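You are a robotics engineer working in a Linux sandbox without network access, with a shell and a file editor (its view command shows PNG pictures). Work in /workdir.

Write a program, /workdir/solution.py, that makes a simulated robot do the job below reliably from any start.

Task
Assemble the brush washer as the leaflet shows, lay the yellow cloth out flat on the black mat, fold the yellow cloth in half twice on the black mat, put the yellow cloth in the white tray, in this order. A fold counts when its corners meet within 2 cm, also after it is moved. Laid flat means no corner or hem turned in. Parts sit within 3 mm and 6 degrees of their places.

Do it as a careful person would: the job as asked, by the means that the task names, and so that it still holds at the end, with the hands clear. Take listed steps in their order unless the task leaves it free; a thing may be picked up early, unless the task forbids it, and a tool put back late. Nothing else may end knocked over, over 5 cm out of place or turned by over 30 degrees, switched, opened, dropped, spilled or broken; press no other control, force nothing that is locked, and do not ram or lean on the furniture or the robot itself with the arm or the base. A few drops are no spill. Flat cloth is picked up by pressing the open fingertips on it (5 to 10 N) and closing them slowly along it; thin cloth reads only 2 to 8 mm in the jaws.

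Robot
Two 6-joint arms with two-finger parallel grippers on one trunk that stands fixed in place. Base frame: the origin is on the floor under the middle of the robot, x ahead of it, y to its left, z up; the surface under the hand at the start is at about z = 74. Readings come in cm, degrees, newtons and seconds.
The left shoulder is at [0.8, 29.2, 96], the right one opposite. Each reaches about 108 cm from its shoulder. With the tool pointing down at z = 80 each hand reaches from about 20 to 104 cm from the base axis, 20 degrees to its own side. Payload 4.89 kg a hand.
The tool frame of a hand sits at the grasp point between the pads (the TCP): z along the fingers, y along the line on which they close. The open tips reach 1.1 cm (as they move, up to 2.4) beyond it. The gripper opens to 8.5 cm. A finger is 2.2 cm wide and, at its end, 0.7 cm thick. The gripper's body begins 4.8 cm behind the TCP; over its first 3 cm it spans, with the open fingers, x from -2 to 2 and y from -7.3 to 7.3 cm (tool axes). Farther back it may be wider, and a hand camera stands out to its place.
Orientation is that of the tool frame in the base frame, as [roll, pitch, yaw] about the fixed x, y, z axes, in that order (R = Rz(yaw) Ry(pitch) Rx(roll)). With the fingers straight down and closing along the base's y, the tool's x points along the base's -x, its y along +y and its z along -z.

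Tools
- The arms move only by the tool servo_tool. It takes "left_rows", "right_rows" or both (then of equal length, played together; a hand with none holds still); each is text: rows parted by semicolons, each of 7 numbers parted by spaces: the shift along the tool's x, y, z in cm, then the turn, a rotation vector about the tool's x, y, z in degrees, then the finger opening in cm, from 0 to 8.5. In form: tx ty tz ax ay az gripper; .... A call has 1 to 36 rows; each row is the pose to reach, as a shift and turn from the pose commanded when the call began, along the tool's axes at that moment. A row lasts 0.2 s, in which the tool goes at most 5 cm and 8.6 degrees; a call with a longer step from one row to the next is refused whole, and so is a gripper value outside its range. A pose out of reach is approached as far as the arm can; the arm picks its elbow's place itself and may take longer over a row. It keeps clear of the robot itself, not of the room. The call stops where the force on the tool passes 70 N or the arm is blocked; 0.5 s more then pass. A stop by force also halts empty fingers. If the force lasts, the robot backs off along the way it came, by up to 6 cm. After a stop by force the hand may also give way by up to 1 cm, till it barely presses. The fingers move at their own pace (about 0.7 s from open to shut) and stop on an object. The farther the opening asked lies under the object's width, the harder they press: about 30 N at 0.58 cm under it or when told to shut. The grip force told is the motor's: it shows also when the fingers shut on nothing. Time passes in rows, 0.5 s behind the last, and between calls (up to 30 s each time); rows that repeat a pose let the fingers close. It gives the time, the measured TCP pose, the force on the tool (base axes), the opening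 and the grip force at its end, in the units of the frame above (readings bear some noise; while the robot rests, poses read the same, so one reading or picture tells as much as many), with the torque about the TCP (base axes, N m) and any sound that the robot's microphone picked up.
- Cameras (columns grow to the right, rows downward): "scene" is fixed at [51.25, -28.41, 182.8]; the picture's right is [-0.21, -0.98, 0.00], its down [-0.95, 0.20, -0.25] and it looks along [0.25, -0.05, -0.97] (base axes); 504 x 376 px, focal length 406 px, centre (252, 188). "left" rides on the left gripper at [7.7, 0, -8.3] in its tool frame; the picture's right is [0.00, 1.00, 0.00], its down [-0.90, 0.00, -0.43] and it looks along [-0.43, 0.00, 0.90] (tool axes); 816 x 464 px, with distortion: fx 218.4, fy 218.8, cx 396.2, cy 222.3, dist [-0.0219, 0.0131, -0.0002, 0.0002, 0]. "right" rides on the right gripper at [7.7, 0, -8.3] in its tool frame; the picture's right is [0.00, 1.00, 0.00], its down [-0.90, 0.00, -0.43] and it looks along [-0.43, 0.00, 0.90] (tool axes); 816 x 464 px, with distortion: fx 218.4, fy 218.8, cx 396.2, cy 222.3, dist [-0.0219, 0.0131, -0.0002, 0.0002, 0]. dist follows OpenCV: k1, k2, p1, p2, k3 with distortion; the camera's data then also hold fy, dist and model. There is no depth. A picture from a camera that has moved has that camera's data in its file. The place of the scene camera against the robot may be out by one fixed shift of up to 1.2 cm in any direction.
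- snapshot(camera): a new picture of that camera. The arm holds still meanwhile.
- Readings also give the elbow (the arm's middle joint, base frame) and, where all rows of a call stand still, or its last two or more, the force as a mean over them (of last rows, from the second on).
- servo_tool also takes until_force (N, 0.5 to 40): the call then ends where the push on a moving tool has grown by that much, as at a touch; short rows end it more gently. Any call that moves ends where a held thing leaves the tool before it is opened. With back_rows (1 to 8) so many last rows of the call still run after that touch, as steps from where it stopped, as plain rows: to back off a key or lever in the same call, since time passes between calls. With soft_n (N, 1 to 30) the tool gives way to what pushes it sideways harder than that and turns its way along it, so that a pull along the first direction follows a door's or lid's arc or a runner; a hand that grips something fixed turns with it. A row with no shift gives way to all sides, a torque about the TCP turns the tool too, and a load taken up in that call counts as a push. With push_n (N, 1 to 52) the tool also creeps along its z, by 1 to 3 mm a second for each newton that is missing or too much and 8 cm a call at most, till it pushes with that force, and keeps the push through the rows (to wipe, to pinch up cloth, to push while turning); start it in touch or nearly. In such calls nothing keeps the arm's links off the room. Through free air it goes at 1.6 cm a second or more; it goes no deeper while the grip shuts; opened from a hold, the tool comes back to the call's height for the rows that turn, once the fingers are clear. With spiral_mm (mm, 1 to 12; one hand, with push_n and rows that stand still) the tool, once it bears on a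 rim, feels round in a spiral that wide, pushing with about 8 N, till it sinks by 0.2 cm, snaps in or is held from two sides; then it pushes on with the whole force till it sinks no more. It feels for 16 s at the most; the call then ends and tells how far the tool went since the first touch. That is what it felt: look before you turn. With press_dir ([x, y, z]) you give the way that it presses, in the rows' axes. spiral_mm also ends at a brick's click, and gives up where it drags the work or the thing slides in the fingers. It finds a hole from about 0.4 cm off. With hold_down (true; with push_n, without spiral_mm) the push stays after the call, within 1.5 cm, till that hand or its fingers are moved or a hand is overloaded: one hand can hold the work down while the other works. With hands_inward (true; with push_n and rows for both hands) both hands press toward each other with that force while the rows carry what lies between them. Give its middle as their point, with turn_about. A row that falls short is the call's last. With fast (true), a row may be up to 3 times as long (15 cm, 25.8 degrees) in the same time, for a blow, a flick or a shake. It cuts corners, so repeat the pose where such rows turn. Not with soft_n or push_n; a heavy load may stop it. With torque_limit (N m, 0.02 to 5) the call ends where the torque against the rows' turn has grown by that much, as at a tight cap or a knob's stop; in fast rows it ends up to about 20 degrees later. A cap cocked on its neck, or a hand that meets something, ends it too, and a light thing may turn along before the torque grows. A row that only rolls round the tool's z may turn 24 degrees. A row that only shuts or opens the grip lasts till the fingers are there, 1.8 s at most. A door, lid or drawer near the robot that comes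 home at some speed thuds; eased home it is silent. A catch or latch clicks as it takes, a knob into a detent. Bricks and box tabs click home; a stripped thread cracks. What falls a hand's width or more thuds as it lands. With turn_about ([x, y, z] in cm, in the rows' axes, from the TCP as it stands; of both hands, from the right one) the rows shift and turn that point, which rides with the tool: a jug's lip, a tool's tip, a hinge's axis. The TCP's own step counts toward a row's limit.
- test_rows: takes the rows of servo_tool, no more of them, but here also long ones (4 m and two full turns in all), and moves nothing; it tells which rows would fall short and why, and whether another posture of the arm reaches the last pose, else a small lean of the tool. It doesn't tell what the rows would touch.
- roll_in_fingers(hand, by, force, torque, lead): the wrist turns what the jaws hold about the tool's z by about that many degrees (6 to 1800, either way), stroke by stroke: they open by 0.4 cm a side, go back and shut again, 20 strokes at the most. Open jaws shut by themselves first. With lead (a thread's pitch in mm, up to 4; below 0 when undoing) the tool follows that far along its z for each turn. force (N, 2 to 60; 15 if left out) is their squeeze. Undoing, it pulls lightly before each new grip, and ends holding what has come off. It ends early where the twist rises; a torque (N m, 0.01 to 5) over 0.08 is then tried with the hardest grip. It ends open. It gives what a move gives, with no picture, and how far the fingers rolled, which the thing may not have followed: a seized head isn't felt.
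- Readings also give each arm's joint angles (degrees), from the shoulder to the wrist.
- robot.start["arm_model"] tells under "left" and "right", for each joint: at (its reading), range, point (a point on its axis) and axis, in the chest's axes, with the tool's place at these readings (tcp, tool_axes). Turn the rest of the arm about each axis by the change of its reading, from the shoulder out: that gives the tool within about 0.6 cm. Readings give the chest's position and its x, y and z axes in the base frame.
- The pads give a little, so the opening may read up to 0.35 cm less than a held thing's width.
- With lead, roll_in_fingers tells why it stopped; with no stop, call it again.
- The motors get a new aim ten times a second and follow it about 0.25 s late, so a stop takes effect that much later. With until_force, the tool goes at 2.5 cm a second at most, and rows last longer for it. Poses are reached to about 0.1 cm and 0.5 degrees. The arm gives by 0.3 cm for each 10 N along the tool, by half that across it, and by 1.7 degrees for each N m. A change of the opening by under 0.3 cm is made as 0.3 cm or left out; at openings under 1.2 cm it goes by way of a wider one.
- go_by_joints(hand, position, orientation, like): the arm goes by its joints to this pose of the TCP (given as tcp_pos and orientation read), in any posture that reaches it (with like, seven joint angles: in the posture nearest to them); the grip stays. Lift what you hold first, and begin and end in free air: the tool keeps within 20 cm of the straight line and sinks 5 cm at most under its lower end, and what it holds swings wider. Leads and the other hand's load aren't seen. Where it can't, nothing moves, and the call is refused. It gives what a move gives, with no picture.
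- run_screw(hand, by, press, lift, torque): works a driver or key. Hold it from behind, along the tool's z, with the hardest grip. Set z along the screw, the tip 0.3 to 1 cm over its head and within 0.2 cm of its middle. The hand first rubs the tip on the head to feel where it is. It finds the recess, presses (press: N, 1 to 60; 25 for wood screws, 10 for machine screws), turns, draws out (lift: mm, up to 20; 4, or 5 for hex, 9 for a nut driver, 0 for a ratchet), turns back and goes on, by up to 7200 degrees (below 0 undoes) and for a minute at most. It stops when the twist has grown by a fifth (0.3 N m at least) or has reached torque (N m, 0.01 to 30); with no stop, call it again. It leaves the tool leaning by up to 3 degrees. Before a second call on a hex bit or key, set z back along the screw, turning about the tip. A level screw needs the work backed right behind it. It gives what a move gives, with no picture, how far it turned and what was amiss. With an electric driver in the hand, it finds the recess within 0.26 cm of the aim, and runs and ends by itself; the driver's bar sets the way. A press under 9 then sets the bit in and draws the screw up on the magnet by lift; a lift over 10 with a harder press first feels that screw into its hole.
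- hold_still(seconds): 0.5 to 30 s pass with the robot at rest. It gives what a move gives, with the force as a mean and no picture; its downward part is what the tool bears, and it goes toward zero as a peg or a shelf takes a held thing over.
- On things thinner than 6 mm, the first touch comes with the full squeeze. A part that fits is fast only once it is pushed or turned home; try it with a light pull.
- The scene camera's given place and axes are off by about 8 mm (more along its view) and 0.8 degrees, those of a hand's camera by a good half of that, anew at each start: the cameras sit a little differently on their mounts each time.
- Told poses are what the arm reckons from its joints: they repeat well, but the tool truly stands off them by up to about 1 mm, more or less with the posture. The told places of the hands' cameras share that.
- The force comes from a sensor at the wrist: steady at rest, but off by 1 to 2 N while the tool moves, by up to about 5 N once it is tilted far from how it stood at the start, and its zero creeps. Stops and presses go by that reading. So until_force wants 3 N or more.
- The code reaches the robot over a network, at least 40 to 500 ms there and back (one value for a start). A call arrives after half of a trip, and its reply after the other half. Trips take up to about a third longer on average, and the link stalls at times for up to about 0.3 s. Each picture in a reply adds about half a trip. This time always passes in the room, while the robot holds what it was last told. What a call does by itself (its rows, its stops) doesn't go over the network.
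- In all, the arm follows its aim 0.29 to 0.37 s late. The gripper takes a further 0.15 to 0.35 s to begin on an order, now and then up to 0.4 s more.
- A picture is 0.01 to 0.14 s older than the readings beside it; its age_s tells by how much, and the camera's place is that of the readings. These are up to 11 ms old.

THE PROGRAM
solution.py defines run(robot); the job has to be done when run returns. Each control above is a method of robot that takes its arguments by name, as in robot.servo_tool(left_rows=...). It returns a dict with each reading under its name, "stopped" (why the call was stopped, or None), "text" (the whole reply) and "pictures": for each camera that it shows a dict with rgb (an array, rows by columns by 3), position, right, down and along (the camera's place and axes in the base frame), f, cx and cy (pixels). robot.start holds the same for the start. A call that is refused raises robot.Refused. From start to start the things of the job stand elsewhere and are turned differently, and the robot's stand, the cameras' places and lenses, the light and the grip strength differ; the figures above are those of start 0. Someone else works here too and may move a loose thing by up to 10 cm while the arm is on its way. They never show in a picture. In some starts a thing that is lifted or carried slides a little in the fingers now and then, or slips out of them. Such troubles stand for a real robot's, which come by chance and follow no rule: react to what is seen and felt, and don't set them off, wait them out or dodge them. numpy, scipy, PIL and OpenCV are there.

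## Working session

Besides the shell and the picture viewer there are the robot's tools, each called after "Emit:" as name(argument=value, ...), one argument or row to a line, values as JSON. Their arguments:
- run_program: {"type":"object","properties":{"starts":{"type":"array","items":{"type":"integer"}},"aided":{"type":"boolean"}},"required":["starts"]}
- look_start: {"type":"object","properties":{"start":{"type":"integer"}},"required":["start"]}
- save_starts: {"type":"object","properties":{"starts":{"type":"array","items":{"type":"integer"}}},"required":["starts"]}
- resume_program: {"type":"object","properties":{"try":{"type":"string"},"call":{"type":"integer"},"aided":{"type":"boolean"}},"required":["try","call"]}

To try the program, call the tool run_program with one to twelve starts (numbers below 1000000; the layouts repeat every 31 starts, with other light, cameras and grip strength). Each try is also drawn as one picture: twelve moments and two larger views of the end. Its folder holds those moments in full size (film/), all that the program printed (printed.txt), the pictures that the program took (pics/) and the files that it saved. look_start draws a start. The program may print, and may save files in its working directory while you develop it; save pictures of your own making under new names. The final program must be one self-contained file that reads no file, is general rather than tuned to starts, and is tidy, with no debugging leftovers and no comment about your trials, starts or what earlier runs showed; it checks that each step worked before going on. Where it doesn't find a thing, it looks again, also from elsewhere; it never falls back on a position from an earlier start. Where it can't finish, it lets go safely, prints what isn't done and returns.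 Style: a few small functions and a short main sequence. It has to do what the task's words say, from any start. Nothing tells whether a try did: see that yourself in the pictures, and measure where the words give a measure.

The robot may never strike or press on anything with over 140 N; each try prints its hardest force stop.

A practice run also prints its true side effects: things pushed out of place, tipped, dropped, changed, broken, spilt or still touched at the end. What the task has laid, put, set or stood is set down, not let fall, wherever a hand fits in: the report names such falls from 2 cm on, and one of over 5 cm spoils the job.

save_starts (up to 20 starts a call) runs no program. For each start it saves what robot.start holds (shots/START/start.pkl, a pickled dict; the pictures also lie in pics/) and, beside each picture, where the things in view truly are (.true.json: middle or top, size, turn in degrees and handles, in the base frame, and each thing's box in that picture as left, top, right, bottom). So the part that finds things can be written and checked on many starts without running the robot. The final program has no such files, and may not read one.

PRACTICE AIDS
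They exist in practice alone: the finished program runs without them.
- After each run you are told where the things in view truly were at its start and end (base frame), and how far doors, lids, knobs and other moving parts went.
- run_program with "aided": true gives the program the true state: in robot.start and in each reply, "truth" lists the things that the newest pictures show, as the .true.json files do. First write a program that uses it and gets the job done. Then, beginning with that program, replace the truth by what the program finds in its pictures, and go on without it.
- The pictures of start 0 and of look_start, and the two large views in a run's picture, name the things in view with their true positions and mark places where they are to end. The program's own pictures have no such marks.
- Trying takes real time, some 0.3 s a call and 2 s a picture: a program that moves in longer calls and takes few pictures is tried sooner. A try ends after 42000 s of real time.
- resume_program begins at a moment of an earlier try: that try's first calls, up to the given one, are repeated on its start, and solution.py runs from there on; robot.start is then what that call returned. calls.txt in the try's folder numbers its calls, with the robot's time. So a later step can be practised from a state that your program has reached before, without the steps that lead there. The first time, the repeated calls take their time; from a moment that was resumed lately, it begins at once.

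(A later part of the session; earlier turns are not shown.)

```bash
cd /workdir; cat src/20_parts_vision.py src/30_assembly.py
```

```text
# ---------------------------------------------------------------- finding the washer's parts

def lightness(rgb):
    return np.log(rgb.mean(-1) + 10)


def tealness(rgb):
    return np.clip((rgb[..., 1] - rgb[..., 0]) / (rgb[..., 1] + 20), 0, 0.3)


def orangeness(rgb):
    return np.clip((rgb[..., 0] - 1.5 * rgb[..., 1]) / (rgb[..., 0] + 20), 0, 0.2)


class Part:
    """A rigid part made of boxes (x0, x1, y0, y1, z0, z1) about the middle of its foot.

    `pattern` holds the patches (x0, x1, y0, y1, value) that `shade` shows on the plane at height `face`.
    """

    def __init__(self, name, boxes, shade, face, pattern, symmetry):
        self.name, self.shade, self.face, self.pattern, self.symmetry = name, shade, face, pattern, symmetry
        self.boxes = np.array(boxes, float).reshape(-1, 3, 2)
        self.size = np.ptp(self.boxes, axis=(0, 2))
        points, along = [], []
        for box, k, sides in itertools.product(self.boxes, range(3), itertools.product((0, 1), repeat=2)):
            a, b = np.eye(3)[[(k + 1) % 3, (k + 2) % 3]]
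            start = a * box[(k + 1) % 3, sides[0]] + b * box[(k + 2) % 3, sides[1]]
            p = start + np.arange(box[k, 0] + 0.2, box[k, 1] - 0.1, 0.3)[:, None] * np.eye(3)[k]
            filled = sum(self.distance(p + 0.01 * (i * a + j * b)) <= 0 for i in (-1, 1) for j in (-1, 1))
            points += list(p[filled % 2 == 1])
            along += [np.eye(3)[k]] * int((filled % 2).sum())
        self.edges, self.along = np.array(points), np.array(along)

    def distance(self, points):
        out = np.maximum(self.boxes[..., 0] - points[:, None], points[:, None] - self.boxes[..., 1])
        return np.linalg.norm(np.maximum(out, 0), axis=2).min(1)

    def hides(self, points, eye):
        """Which points the part hides from the eye; both in the part's own frame."""
        t = (self.boxes[None] - points[:, None, :, None]) / (eye - points + 1e-9)[:, None, :, None]
        enter, leave = np.maximum(t.min(3).max(2), 0.004), t.max(3).min(2)
        return (leave > enter + 0.001).any(1)


BASE = Part('base', [(-5.5, 5.5, -3.4, 3.4, 0, 1), (-5.5, 5.5, -3.4, -2.73, 1, 2.2), (-5.5, 5.5, 2.73, 3.4, 1, 2.2),
                     (-5.5, -4.73, -2.73, 2.73, 1, 2.2), (0.73, 2.6, -2.73, 2.73, 1, 2.2),
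                     (4.06, 5.5, -2.73, 2.73, 1, 2.2)], lightness, 2.2,
            [(-5.8, 5.8, -3.7, 3.7, 0.5), (-5.5, 5.5, -3.4, 3.4, 0), (-4.7, 0.7, -2.7, 2.7, -0.7),
             (-4, 0, -2, 2, -0.3), (2.6, 4.1, -2.7, 2.7, -0.8)], 360)
TANK = Part('tank', [(-2.7, 2.7, -2.7, 2.7, 0, 0.3), (-2.7, 2.7, -2.7, -2.4, 0.3, 4.4), (-2.7, 2.7, 2.4, 2.7, 0.3, 4.4),
                     (-2.7, -2.4, -2.4, 2.4, 0.3, 4.4), (2.4, 2.7, -2.4, 2.4, 0.3, 4.4)], tealness, 4.4,
            [(-3.5, 3.5, -3.5, 3.5, 0), (-2.7, 2.7, -2.7, 2.7, 1)], 90)
PLATE = Part('plate', [(-2.3, 2.3, -2.3, 2.3, 0, 0.45), (-0.3, 0.3, -0.8, 0.8, 0.45, 5.8), (-1.95, -0.8, -2, 2, 0.45, 0.5),
                       (0.8, 1.95, -2, 2, 0.45, 0.5)], lightness, 0.5,
             [(-3, 3, -3, 3, -0.2), (-2.3, 2.3, -2.3, 2.3, 0), (-2, 2, -2.1, 2.1, -1), (-0.8, 0.8, -2.1, 2.1, 0),
              (-0.8, 0.8, -0.9, 0.9, -0.7)], 180)
REST = Part('rest', [(-0.7, 0.7, -2.7, 2.7, 0, 3.3)] + [(-0.7, 0.7, y - 0.35, y + 0.35, 3.3, 4.1)
                                                        for y in (-2.35, -0.78, 0.78, 2.35)], orangeness, 3.6,
            [(-1.8, 1.8, -3.6, 3.6, 0), (-0.7, 0.7, -2.7, 2.7, 1)], 180)
PARTS = (BASE, TANK, PLATE, REST)
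TRAY = Part('tray', [(-11, 11, y - 0.2, y + 0.2, 0, 2) for y in (-10.8, 10.8)]
            + [(x - 0.2, x + 0.2, -10.6, 10.6, 0, 2) for x in (-10.8, 10.8)], lightness, 2.0,
            [(-11, 11, -11, 11, 1), (-10.55, 10.55, -10.55, 10.55, -0.6), (-9.9, 9.9, -9.9, 9.9, np.nan)], 90)


def match_pattern(part, views, low, high, foot=TABLE_Z):
    """The best places of the part's pattern between two corners, each as (match, position, heading)."""
    plan = Plan(np.array(low[:2]) - 5, np.array(high[:2]) + 5, foot + part.face, 0.15)
    maps = [(part.shade(rgb), seen) for rgb, seen in map(plan.draw, views)]
    count = sum(seen.astype(np.float32) for _, seen in maps)
    if part.shade is lightness:
        blur = lambda m: cv2.GaussianBlur(m.astype(np.float32), (0, 0), 25)
        maps = [(m - blur(m * seen) / (blur(seen) + 1e-3), seen) for m, seen in maps]
    image = (sum(m * seen for m, seen in maps) / np.maximum(count, 1)).astype(np.float32)
    allowed = (count > 0) & (plan.points[..., :2] >= low[:2]).all(2) & (plan.points[..., :2] <= high[:2]).all(2)
    n = int(np.hypot(*part.pattern[0][1:4:2]) / plan.cell)
    x, y = np.mgrid[-n:n + 1, -n:n + 1] * plan.cell
    turns, matches = range(0, part.symmetry, 5), []
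    for turn in turns:
        (c, s, _), pattern = unit(turn), np.full(x.shape, np.nan, np.float32)
        u, v = c * x + s * y, c * y - s * x
        for x0, x1, y0, y1, value in part.pattern:
            pattern[(u > x0) & (u < x1) & (v > y0) & (v < y1)] = value
        window = np.isfinite(pattern) / np.isfinite(pattern).sum()
        pattern = np.nan_to_num((pattern - np.nanmean(pattern)) / np.nanstd(pattern))
        spread = cv2.filter2D(image ** 2, -1, window) - cv2.filter2D(image, -1, window) ** 2
        matches.append(cv2.filter2D(image, -1, pattern * window) / np.sqrt(np.maximum(spread, 0) + 0.02 ** 2))
    best, which = np.max(matches, 0) * allowed, np.argmax(matches, 0)
    tops = np.argwhere((best == cv2.dilate(best, np.ones((11, 11)))) & (best > 0.3))
    return sorted(((best[i, j], at_height(plan.points[i, j], foot), turns[which[i, j]]) for i, j in tops),
                  key=lambda top: -top[0])[:12]


def fit_edges(part, views, position, rotation, span, others=()):
    """Shift and turn the part till its edges lie on edges in the views: (support, position, rotation)."""
    grid = np.array(list(itertools.product(np.linspace(-1, 1, 13), repeat=3)))
    for width in (span, span / 4):
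        total, support = np.zeros(len(grid)), []
        for view in views:
            points = rotation.apply(part.edges) + position
            shown = view.clear(view.pixels(points), 4)
            for thing, p, r in [(part, position, rotation), *others]:
                shown &= ~thing.hides(r.inv().apply(points - p), r.inv().apply(view.eye - p))
            if shown.sum() < 8:
                continue
            points = points[shown]
            uv, normals = view.normals(points, rotation.apply(part.along[shown]))
            moves = [unit(0), unit(90), np.cross(UP, points - position) / 3]
            slope = np.array([((view.pixels(points + width * m) - uv) * normals).sum(1) for m in moves])
            offsets, rgb = view.profiles(uv, normals, 20)
            rgb = cv2.GaussianBlur(np.log(rgb + 15), (1, 3), 0)
            step = np.linalg.norm(rgb[:, 3:] - rgb[:, :-3], axis=2)
            strength = np.sqrt(step / (step + 0.5)).astype(np.float32)
            columns = (2 * (grid @ slope - offsets[0]) - 1.5).astype(np.float32)
            rows = np.broadcast_to(np.arange(len(uv), dtype=np.float32), columns.shape).copy()
            total += cv2.remap(strength, columns, rows, cv2.INTER_CUBIC, borderMode=cv2.BORDER_REPLICATE).sum(1)
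            middle = strength.shape[1] // 2
            support += list(strength[:, middle - 1:middle + 1].mean(1) > np.median(strength, axis=1) * 1.3)
        if not support:
            return 0, position, rotation
        change = grid[total.argmax()] * width
        position, rotation = position + at_height(change, 0), spin(np.degrees(change[2] / 3)) * rotation
    return np.mean(support), position, rotation


def find_part(part, views, low, high, others=()):
    """The standing part's likeliest pose between two corners: (confidence, position, rotation)."""
    found = [(0, None, None)]
    for match, position, turn in match_pattern(part, views, low, high):
        if all(thing.distance(r.inv().apply([position - p]))[0] > part.size[:2].min() / 2 for thing, p, r in others):
            support, position, rotation = fit_edges(part, views, position, spin(turn), 0.6, others)
            found.append((support * 0.7 + match * 0.3, position, rotation))
            if found[-1][0] > 0.8:
                break
    return max(found, key=lambda f: f[0])


# ---------------------------------------------------------------- assembling the washer

SEATS = {TANK: ((-2.0, 0, 1.0), 1.2), PLATE: ((-2.0, 0, 1.3), 4.1), REST: ((3.33, 0, 1.0), 1.2)}
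GRIPS = {BASE: [((0, 0, -0.2), 0, 6.8), ((3.1, 0, 1.1), 90, 4.8)],
         TANK: [((0, 0, 1.7), 0, 5.4), ((0, 0, 1.7), 90, 5.4)],
         PLATE: [((0, 0, 3.6), 0, 1.6), ((0, 0, 3.6), 90, 0.6)],
         REST: [((0, 0, 1.9), 90, 1.4), ((0, 0, 1.6), 0, 5.4)]}
SURE = 0.56
HOVER = 2.0


def hand_balls(pose):
    """Centres and radii of balls that fill the fingers (the first twelve), the gripper's body and the camera."""
    half, sides = pose.opening / 2, (-1, 1)
    end = FINGER - 0.018 * pose.opening ** 2
    balls = [(0.75 * x, y * (half + 0.35), end - z, 0.35) for x in sides for y in sides for z in (0.35, 1.7, 3.2)]
    balls += [(0, y * (half + 1.2), end - 5, 1.3) for y in sides] + [(0, y * (half / 2 + 3.2), -6.8, 2) for y in sides]
    balls = np.array(balls + [(0, 0, -6.8, 2), (0, 0, -12, 4.2), (7.7, 0, -9.3, 2.8)])
    return pose.tcp + pose.rotation.apply(balls[:, :3]), balls[:, 3]


def gap(points, radii, things):
    return min([(part.distance(r.inv().apply(points - p)) - radii).min() for part, p, r in things], default=9)


def outline(part, position, rotation):
    return position + rotation.apply(part.edges)


def carrying(thing, pose, goal):
    """The pose in which a hand that has the thing at `pose` has it at the goal."""
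    turn = goal[2] * thing[2].inv()
    return Pose.of(goal[1] + turn.apply(pose.tcp - thing[1]), turn * pose.rotation, pose.opening)


def carried(thing, pose, then):
    """Where a thing held at `pose` is once the hand is at `then`."""
    turn = then.rotation * pose.rotation.inv()
    return thing[0], then.tcp + turn.apply(thing[1] - pose.tcp), turn * thing[2]


class Washer:
    """The washer's parts, each as (part, position, rotation), and the steps that put them together."""

    def __init__(self, rig, mat, views):
        self.rig, self.mat, self.things, self.seated, self.base_ready = rig, mat, {}, [], False
        self.last_seen = dict.fromkeys(PARTS, mat[:2] + (0, 26))
        self.low, self.high = mat[:2] + (-26, 10), mat[:2] + (21.5, 54)
        for part in (TANK, REST, BASE, PLATE):
            self.sight(part, views, self.low, self.high)

    def besides(self, part):
        return [thing for thing in self.things.values() if thing[0] is not part]

    def sight(self, part, views, low, high):
        confidence, position, rotation = find_part(part, views, low, high, self.besides(part))
        if confidence > SURE:
            self.things[part] = (part, position, rotation)
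        return confidence > SURE

    def refit(self, thing, views, span=0.3):
        """How well the views bear out the thing's pose, and the thing in the pose that they show."""
        support, position, rotation = fit_edges(thing[0], views, *thing[1:], span, self.besides(thing[0]))
        return support, (thing[0], position, rotation)

    def views_of(self, place):
        hand = LEFT if place[1] > self.mat[1] + 33 else RIGHT
        place = np.minimum(at_height(place, FREE_Z), (self.mat[0] + 10, 99, 199))
        return [self.rig.look_from(hand, place, heading) for heading in ((70, 200) if hand == LEFT else (150, 280))]

    def search(self, part, near):
        """Look for a loose part, first near a place and then all over the table."""
        for place in [near[:2]] + [self.mat[:2] + offset for offset in ((-10, 32), (8, 32), (-10, 18), (8, 18), (0, 44))]:
            if self.sight(part, self.views_of(place), np.maximum(place - 15, self.low), np.minimum(place + 15, self.high)):
                return
        raise Failed(f'the {part.name} was not found')

    def seats(self, part):
        _, position, rotation = self.things[BASE]
        return [(part, position + rotation.apply(SEATS[part][0]), rotation * spin(turn))
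                for turn in range(0, 360, part.symmetry)]

    def free_spots(self, part):
        """The best free places on the table, in easy reach and out of the way of the work on the mat."""
        def cost(spot):
            room = min([gap(outline(*spot), 0, self.besides(part))]
                       + [gap(outline(*thing), 0, [spot]) for thing in self.besides(part)])
            x, y = spot[1][:2] - self.mat[:2]
            return abs(x + 9) / 12 + max(36 - y, 0) / 2 - min(room, 3.5) + 9 * (room < 1.5)

        spots = sorted(((part, at_height(self.mat[:2] + (x, y), TABLE_Z), spin(turn)) for x in range(-14, 8, 3)
                        for y in (29, 33, 37, 41) for turn in range(0, 360, 45)), key=cost)
        return [spot for spot in spots[:12] if cost(spot) < cost(spots[0]) + 0.7]

    def trouble(self, hand, pose, part, place):
        """How awkward a pose is for a hand that has the part at a place."""
        if not (reaches(hand, pose) and reaches(hand, pose.moved(8 * UP))):
            return np.inf
        points, radii = hand_balls(pose)
        room = min(gap(points, radii, self.besides(part)), (points[12:, 2] - radii[12:]).min() - TABLE_Z - 1)
        behind = (points[:, 0] + radii).max() - max(self.high[0] - 3, place[0] + 3)
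        return np.linalg.norm(pose.lean) / 10 + 10 * max(0.7 - room, 0) ** 2 + 30 * (room < 0) + max(behind, 0)

    def plan(self, part, goals):
        """The handiest way to take the part to one of the goals: (hand, grasp, width, goal)."""
        thing, best = self.things[part], (25, None)
        for rank, (point, turn, width) in enumerate(GRIPS[part]):
            for hand, side, lean in itertools.product(HANDS, (0, 180), range(-40, 41, 4)):
                heading = heading_of(thing[2].apply(unit(turn + side)))
                grasp = Pose(thing[1] + thing[2].apply(point) + unit(heading) * np.radians(lean), heading,
                             lean * unit(heading), min(width + 2, 8.5))
                cost = 2 * rank + self.trouble(hand, grasp, part, thing[1]) + arm_at(hand, grasp)[0] / 100
                for goal in goals if cost < best[0] else ():
                    release = carrying(thing, grasp, goal).but(opening=width + 0.8)
                    total = cost + self.trouble(hand, release, part, goal[1]) + (goal[2] * thing[2].inv()).magnitude() / 5
                    if total < best[0]:
                        best = (total, (hand, grasp, width, goal))
        if best[1] is None:
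            raise Failed(f'no hand can get at the {part.name}')
        return best[1]

    def pick(self, part, hand, grasp, width):
        """Look once more from just above, then grip the part; returns it as it is held."""
        rig, before = self.rig, self.things[part]
        rig.travel({hand: grasp.but(tip=at_height(grasp.tip, TABLE_Z + 7.5)), other(hand): PARKED[other(hand)]})
        support, (_, position, _) = self.refit(before, [rig.look(hand)])
        if support < SURE:
            raise Failed(f'the {part.name} has moved')
        shift = (position - before[1]) / 2
        if rig.go({hand: grasp.moved(shift)}, until_force=8):
            raise Failed(f'the fingers met something at the {part.name}')
        rig.play({hand: [rig.pose(hand).but(opening=max(width + extra, 0)) for extra in (0.7, 0.3, -0.1, -0.7, -0.7)]})
        if not -0.35 < rig.width(hand) - width < 0.2:
            raise Failed(f'the {part.name} was not gripped')
        return part, before[1] + shift, before[2]

    def carry(self, hand, thing, goal, height):
        """Carry the thing, as low as the other parts allow, to that height over its goal; returns it there."""
        start = suited(hand, self.rig.pose(hand))
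        end = suited(hand, carrying(thing, start, goal).moved(height * UP))
        obstacles = self.besides(thing[0])
        for z in np.arange(end.tip[2], end.tip[2] + 9):
            way = [pose.but(tip=at_height(pose.tip, z)) for pose in (start, end)]
            poses = [way[0].toward(way[1], share) for share in np.linspace(0.1, 0.9, 17)]
            swept = np.vstack([outline(*carried(thing, start, pose)) for pose in poses])
            if min(gap(*hand_balls(pose), obstacles) for pose in poses) > 0.75 and gap(swept, 0, obstacles) > HOVER - 0.3:
                break
        self.rig.go(*({hand: pose} for pose in way + [end]), step=2)
        return carried(thing, start, self.rig.pose(hand))

    def touch_down(self, hand, pose, drop):
        """Go to the pose and down from there till something bears; returns the height of that touch."""
        self.rig.go({hand: pose}, step=1.5)
        self.rig.go({hand: pose.moved(-drop * UP)}, step=0.3, until_force=4)
        return self.bearing_height(hand)

    def bearing_height(self, hand):
        return self.rig.pose(hand).tip[2] + 0.006 * self.rig.readings[hand + '_ft_force'][2]

    def insert(self, hand, thing, goal):
        """Feel the rim first, since the part may have slid in the fingers; then sink it by the hole's depth."""
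        rig, depth = self.rig, SEATS[thing[0]][1]
        above = carrying(thing, rig.pose(hand), goal).moved((depth + HOVER) * UP)
        rim = self.touch_down(hand, above.moved(self.things[BASE][2].apply([0.6, 0.5, 0])), HOVER + 0.9)
        if rim < above.tip[2] - HOVER - 0.5:
            raise Failed('the base is not where it was')
        rig.go({hand: rig.pose(hand).moved(0.7 * UP)})
        level = self.touch_down(hand, above.but(tip=at_height(above.tip, rim + 0.6)), depth + 1.2)
        press = dict(press_dir=above.rotation.inv().apply(-UP).round(3).tolist(), push_n=15)
        if rim - level < depth - 0.3:
            rig.play({hand: [rig.pose(hand)] * 3}, spiral_mm=4, **press)
        rig.play({hand: [rig.pose(hand)] * 4}, **press)
        if abs(rim - self.bearing_height(hand) - depth) > 0.4:
            raise Failed(f'the {thing[0].name} did not go home')

    def set_down(self, hand, thing, goal):
        thing = self.carry(hand, thing, goal, HOVER)
        self.touch_down(hand, self.rig.pose(hand), HOVER + 1.5)

    def let_go(self, hand, opening):
        self.rig.set_opening(hand, min(opening, 8.5))
        pose = self.rig.pose(hand)
        self.rig.go({hand: pose.but(tip=at_height(pose.tip, FREE_Z))}, step=2)

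    def move(self, part, goals):
        """Take the part to one of the goals; a part that will not go in is put back on the table."""
        rig, (hand, grasp, width, goal) = self.rig, self.plan(part, goals)
        held = None
        try:
            held, grasp = self.pick(part, hand, grasp, width), rig.pose(hand)
            if part is BASE:
                self.set_down(hand, held, goal)
            else:
                self.insert(hand, self.carry(hand, held, goal, SEATS[part][1] + HOVER), goal)
                self.seated.append(part)
            self.things[part] = goal
        except Failed:
            if held and rig.width(hand) > width - 0.35:
                rig.go({hand: rig.pose(hand).moved(HOVER * UP)})
                self.set_down(hand, carried(held, grasp, rig.pose(hand)), held)
            del self.things[part]
            self.last_seen[part] = rig.pose(hand).tip
            raise
        finally:
            self.let_go(hand, width + 0.8 if held else grasp.opening)

    def inspect(self):
        """Look at the base, wherever it is now, and note which parts are in their seats."""
        place = self.things[BASE][1]
        views = self.views_of(place)
        for part in self.seated:
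            self.things[part] = self.seats(part)[0]
        support, self.things[BASE] = self.refit(self.things[BASE], views, 0.6)
        if support < SURE:
            self.relocate(place, views)
        self.things[BASE] = self.refit(self.things[BASE], views, 0.2)[1]
        for part in list(self.seated):
            support, self.things[part] = self.refit(self.seats(part)[0], views, 0.15)
            if support < SURE - 0.1:
                self.seated.remove(part)
                self.last_seen[part] = self.things.pop(part)[1]

    def relocate(self, place, views):
        """Find a base that has been moved, by itself or else by the tank that sits in it."""
        for part in [BASE] + self.seated:
            del self.things[part]
        for _, position, turn in match_pattern(TANK, views, place - 13, place + 13, TABLE_Z + 1)[:TANK in self.seated]:
            _, position, rotation = fit_edges(TANK, views, position, spin(turn), 0.6)
            self.things[TANK] = (TANK, position, rotation)
            bases = [(BASE, position - r.apply(SEATS[TANK][0]), r) for r in (rotation * spin(90 * k) for k in range(4))]
            self.things[BASE] = max((self.refit(base, views) for base in bases), key=lambda fit: fit[0])[1]
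        if BASE not in self.things and not self.sight(BASE, views, place - 13, place + 13):
            self.search(BASE, place)

    def next_step(self):
        """Do the next step of the leaflet; returns whether none is left."""
        for part in (TANK, REST, BASE, PLATE):
            if part not in self.things:
                self.search(part, self.last_seen[part])
        x, y = self.things[BASE][1][:2] - self.mat[:2]
        if not self.base_ready and not (y > 36 and x < 6):
            self.move(BASE, self.free_spots(BASE))
        self.base_ready = True
        self.inspect()
        for part in SEATS:
            if part not in self.seated:
                if part in self.things:
                    self.move(part, self.seats(part))
                return False
        return True

    def assemble(self):
        for _ in range(14):
            try:
                if self.next_step():
                    return
            except Failed as problem:
                print('Trying again:', problem)
        raise Failed('the brush washer is not fully assembled')
```

```bash
cd /workdir; cat src/40_cloth_vision.py src/50_pinch.py
```

```text
# ---------------------------------------------------------------- seeing the cloth

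CLOTH = 29.3


def silhouette(view, centre, reach, z=MAT_Z + 0.15):
    """The outline of the largest yellow patch near a place, as points on the plane at height z."""
    plan = Plan(centre[:2] - reach, centre[:2] + reach, z, reach / 170)
    rgb, seen = plan.draw(view)
    red, green, blue = np.moveaxis(rgb, -1, 0)
    strength = (green - blue) * (seen & (green > 0.58 * red) & (blue < 0.62 * green))
    yellow = strength > np.maximum(0.45 * cv2.dilate(strength, np.ones((7, 7))), 14)
    patches = cv2.findContours(cv2.morphologyEx(yellow.astype(np.uint8), cv2.MORPH_OPEN, np.ones((2, 2))),
                               cv2.RETR_EXTERNAL, cv2.CHAIN_APPROX_NONE)[0]
    patch = max(patches, key=cv2.contourArea, default=None)
    if patch is None or cv2.contourArea(patch) * plan.cell ** 2 < 2:
        raise Failed('the cloth is not in sight')
    return plan.points[patch[:, 0, 1], patch[:, 0, 0]]


def extreme(points, heading):
    """The point of an outline that lies farthest toward a heading."""
    ahead = points @ unit(heading)
    tip = points[ahead > ahead.max() - 0.25].mean(0)
    return tip + (ahead.max() - tip @ unit(heading)) * unit(heading)


def straight_edge(points, start, end):
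    """The line that fits the middle of the outline between two of its points, as (a, b, c) of ax + by + c = 0."""
    along = unit(heading_of(end - start))
    share = (points - start) @ along / max(apart(start, end), 1)
    middle = points[(abs(share - 0.5) < 0.36) & (abs((points - start) @ np.cross(UP, along)) < 3), :2]
    if len(middle) < 5:
        middle = np.array([start, end + 0.1 * along])[:, :2]
    dx, dy, x, y = cv2.fitLine(middle.astype(np.float32), cv2.DIST_HUBER, 0.1, 0.01, 0.01).ravel()
    return np.array([dy, -dx, dx * y - dy * x])


class Shape:
    """The cloth from above: its `tips`, and the `corners` where its straight edges would meet.

    Both run near left, near right, far right, far left; side k runs from corner k to the next.
    """

    def __init__(self, points):
        flat = points[:, :2].astype(np.float32)
        self.points, self.share = points, cv2.contourArea(flat) / CLOTH ** 2
        self.turn = wrap(cv2.minAreaRect(flat)[2], 90)
        self.outward = self.turn + np.array([135, 225, 315, 45])
        self.tips = np.array([extreme(points, heading) for heading in self.outward])
        edges = np.array([straight_edge(points, self.tips[k], self.tips[(k + 1) % 4]) for k in range(4)])
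        self.corners = np.array([at_height(c / (c[2] + 1e-9), points[0, 2]) for c in np.cross(np.roll(edges, 1, 0), edges)])
        self.sides = np.linalg.norm(self.corners - np.roll(self.corners, -1, 0), axis=1)
        self.missing = np.array([(c - t) @ unit(h) for c, t, h in zip(self.corners, self.tips, self.outward)])

    def is_whole(self):
        return self.share > 0.95 and self.sides.min() > CLOTH - 0.8

    def is_folded(self, folds, leeway=0.0):
        """Whether no layer stands out from the outline that so many folds leave."""
        longest = (CLOTH + 1.6 if folds == 1 else CLOTH / 2 + 1.4, CLOTH / 2 + (1.1 if folds == 1 else 1.4))
        return 0.94 - leeway / 10 < self.share * 2 ** folds < 1.16 + leeway / 10 and (self.sides < np.tile(longest, 2) + leeway).all()


# ---------------------------------------------------------------- pinching the cloth

LAYER = 0.22
FINGERTIP = 0.7


def shortfall(opening):
    """How far short of their shut length the fingers end at an opening."""
    return 0.027 * max(opening - 2.6, 0) * (opening - 0.4)


def sideways(hand, pose, spare=0):
    """The pose leaned as far as the reach asks, but only so that both fingertips stay level."""
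    return suited(hand, pose, pose.heading + 180 * (unit(pose.heading) @ (pose.tip - SHOULDER[hand]) < 0), spare)


def camera_side(hand, place, closing, wish):
    """Of the two headings that close the fingers along a line, the one nearer to the wish that the wrist allows."""
    poses = [suited(hand, Pose(place, closing + turn)) for turn in (90, -90)]
    return min(poses, key=lambda pose: (abs(arm_at(hand, pose)[1]) > 165, abs(pose.heading - wish))).heading


class Grip:
    """Two fingertips set down `outer` and `inner` cm in from a corner; the inner one stays put.

    An outer finger that starts beside the cloth stands lower, on the mat, and so pushes all layers up.
    With both fingers on the cloth, only the top layer comes.
    """
    least, window = 0.09, 1.8

    def __init__(self, hand, point, inward, wish, outer=-1, inner=3.2, layers=1, turn=0, lean=0):
        self.hand, self.point, self.inward, self.closing = hand, point, inward, inward + turn
        self.inner, self.opening, self.layers = inner, inner - outer, layers
        self.rise = self.step = (0.11 + 0.06 * layers) * (outer < 0)
        self.camera = camera_side(hand, point, self.closing, wish)
        self.lean = sideways(hand, Pose(self.middle(0) + 2 * UP, self.camera, lean * unit(inward))).lean

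    def middle(self, opening):
        return self.point + unit(self.inward) * (self.inner - opening / 2)

    def pose(self, opening, height=0):
        slope = self.rise / (max(opening, 2) + FINGERTIP)
        z = MAT_Z + self.layers * LAYER - slope * (opening + FINGERTIP) / 2 - shortfall(opening) + height
        return Pose(at_height(self.middle(max(opening, 0.4)), z), self.camera,
                    self.lean + np.degrees(slope) * unit(self.closing), opening)

    def aim(self, view):
        """Correct the grip's point from a close view."""
        points = silhouette(view, self.point, 8, MAT_Z + 0.7 * self.layers * LAYER)
        along, across = (abs((points - self.point) @ unit(self.inward + turn)) for turn in (0, 90))
        points = points[(along < 2.5) & (across < self.window)]
        if not len(points):
            raise Failed('the cloth has moved')
        self.point, self.rise = extreme(points, self.inward + 180), self.step

    def holds(self, rig):
        return self.least < rig.width(self.hand) < 1.5


class Ridge(Grip):
    """Both fingertips close along an edge onto a point of it, raising a ridge across all layers of the cloth."""
    window = 0.3

    def __init__(self, hand, point, inward, wish, layers=1, lean=0, inset=1.5):
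        self.inset, self.least = inset, 0.09 if layers == 1 else 0.3
        super().__init__(hand, point, inward, wish, 0, 4, layers, turn=90, lean=lean)

    def middle(self, opening):
        return self.point + self.inset * unit(self.inward)


def stroke(rig, grips, openings):
    """Press on the cloth and go through the openings; returns why it was stopped, if it was."""
    rows = {}
    for hand, grip in grips.items():
        height = rig.pose(hand).tip[2] - grip.pose(rig.width(hand)).tip[2]
        rows[hand] = [grip.pose(opening, height) for opening in openings]
    return rig.play(rows, push_n=8)


def load_on(rig, grip, unloaded):
    """Which fingertip bears the press: from -1 for the outer one alone to 1 for the inner one alone."""
    force, moment = rig.wrench(grip.hand) - unloaded
    along, across = unit(grip.closing), unit(grip.closing + 90)
    offset = -(100 * moment @ across + FINGER * force @ along) / max(force[2], 3)
    return np.clip(2 * offset / (grip.opening + FINGERTIP), -1, 1)


def press(rig, grips, opening):
    """Set the open fingertips down, and tip the tools till both fingers bear."""
    rig.go({hand: grip.pose(opening, 1.0) for hand, grip in grips.items()}, settle=4)
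    unloaded = {hand: rig.wrench(hand) for hand in grips}
    stroke(rig, grips, [opening] * 4)
    for change in (0.12, 0.09, 0.06, 0.03):
        stroke(rig, grips, [opening] * 3)
        loads = {grip: load_on(rig, grip, unloaded[hand]) for hand, grip in grips.items()}
        if max(map(abs, loads.values())) < 0.55:
            return
        for grip, load in loads.items():
            grip.rise = min(grip.rise + change * load, grip.step + 0.2)


def pinch_once(rig, grips):
    """Press the open fingertips on the cloth, close them slowly along it, and lift a little."""
    opening = max(grip.opening for grip in grips.values())
    rig.travel({hand: grip.pose(opening).backed(6) for hand, grip in grips.items()})
    for hand, grip in grips.items():
        grip.aim(rig.look(hand))
    press(rig, grips, opening)
    for _ in range(3):
        if not stroke(rig, grips, [*np.arange(min(map(rig.width, grips)) - 0.4, 1.15, -0.4), 0, 0, 0]):
            break
    for _ in range(3):
        if not rig.play({hand: [grip.pose(0, height) for height in (0.7, 1.5)] for hand, grip in grips.items()}):
            break


def pinch(rig, grips):
    for _ in range(3):
        pinch_once(rig, grips)
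        grips = {hand: grip for hand, grip in grips.items() if not grip.holds(rig)}
        if not grips:
            return
        let_go(rig, {hand: grip.closing + 180 for hand, grip in grips.items()}, 4)
    raise Failed('the cloth could not be pinched up')


def pinch_ridges(rig, grips):
    """Pinch up ridges; if one lacks a layer, stroke them all flat again."""
    pinch_once(rig, grips)
    if not all(grip.holds(rig) for grip in grips.values()):
        rig.go({hand: grip.pose(0, 0.4) for hand, grip in grips.items()})
        stroke(rig, grips, [0] * 4)
        stroke(rig, grips, np.arange(1.3, 4.6, 0.4))
        rig.go({hand: grip.pose(4.5).backed(6) for hand, grip in grips.items()})
        raise Failed('the fingers did not catch every layer')


def pinch_pair(rig, grips):
    """Pinch with both hands: at once if they have room, else the nearer first, which then leans aside."""
    if apart(grips[LEFT].point, grips[RIGHT].point) > 26:
        return pinch(rig, grips)
    first, second = sorted(HANDS, key=lambda hand: grips[hand].point[0])
    rig.travel({second: PARKED[second]})
    pinch(rig, {first: grips[first]})
    rig.go({first: rig.pose(first).but(lean=24 * unit(heading_of(grips[second].point - grips[first].point)))})
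    pinch(rig, {second: grips[second]})


def let_go(rig, outward, widest, **push):
    """Move each outer finger outward while the inner one stays, then lift; a push strokes the cloth flat."""
    if push:
        rig.play({hand: [rig.pose(hand)] * 2 for hand in outward}, **push)
    rows = {}
    for hand, heading in outward.items():
        now, width = rig.pose(hand), max(rig.width(hand), 0.3)
        _, side, down = now.rotation.as_matrix().T
        side = side * np.sign(side @ unit(heading))
        rows[hand] = [now.moved(side * (opening - width) / 2 + down * shortfall(opening)).but(opening=opening)
                      for opening in np.linspace(1.3, widest, int(2 * widest) - 1)]
    rig.play(rows, **push)
    rig.go(*({hand: rig.pose(hand).moved(z * UP) for hand in outward} for z in (0.3, 6)), step=2)


def poise(rig, place, height, line, opening=0.0, bias=0.0):
    """Bring the right hand over a place, its fingers one behind the other along a line; returns its pose."""
    pose = Pose(at_height(place, MAT_Z + height), camera_side(RIGHT, place, line, 180), bias * unit(line), opening)
    rig.travel({RIGHT: sideways(RIGHT, pose, 3)})
    return rig.pose(RIGHT)


def iron(rig, corner, outward):
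    """Hold the cloth down with one finger and stroke it flat with the other, out over a corner."""
    pose = poise(rig, corner - 6.5 * unit(outward), 1.4, outward, 1.3, 0.8)
    rig.play({RIGHT: [pose] * 4}, push_n=5)
    let_go(rig, {RIGHT: outward}, 8.3, push_n=5)


def pat(rig, corner, outward, height, drift):
    """Press a raised corner down; drifting inward on the way draws out a tip that points down."""
    pose = poise(rig, corner - 1.4 * unit(outward), height, outward)
    shares = (*np.linspace(0.125, 1, 8), 1, 1, 1, 0.8, 0.6, 0.4, 0.2, 0)
    rig.play({RIGHT: [pose.moved(-share * drift * unit(outward)) for share in shares]}, push_n=5)
    rig.go({RIGHT: rig.pose(RIGHT).moved(4 * UP)}, step=1)


def tap(rig, point, outward, depth):
    """Push the shut fingers along the mat against an edge, so that the layers that stand out slide in."""
    pose = poise(rig, point + 2.2 * unit(outward), 0.6, outward)
    rig.go({RIGHT: pose.moved(-1.2 * UP)}, step=0.15, until_force=3)
    pose = rig.pose(RIGHT).moved(0.1 * UP)
    rig.go(*({RIGHT: pose.moved(-way * unit(outward))} for way in (0, 1.5 + depth, 1.5 + depth, 0)), step=0.4)
```

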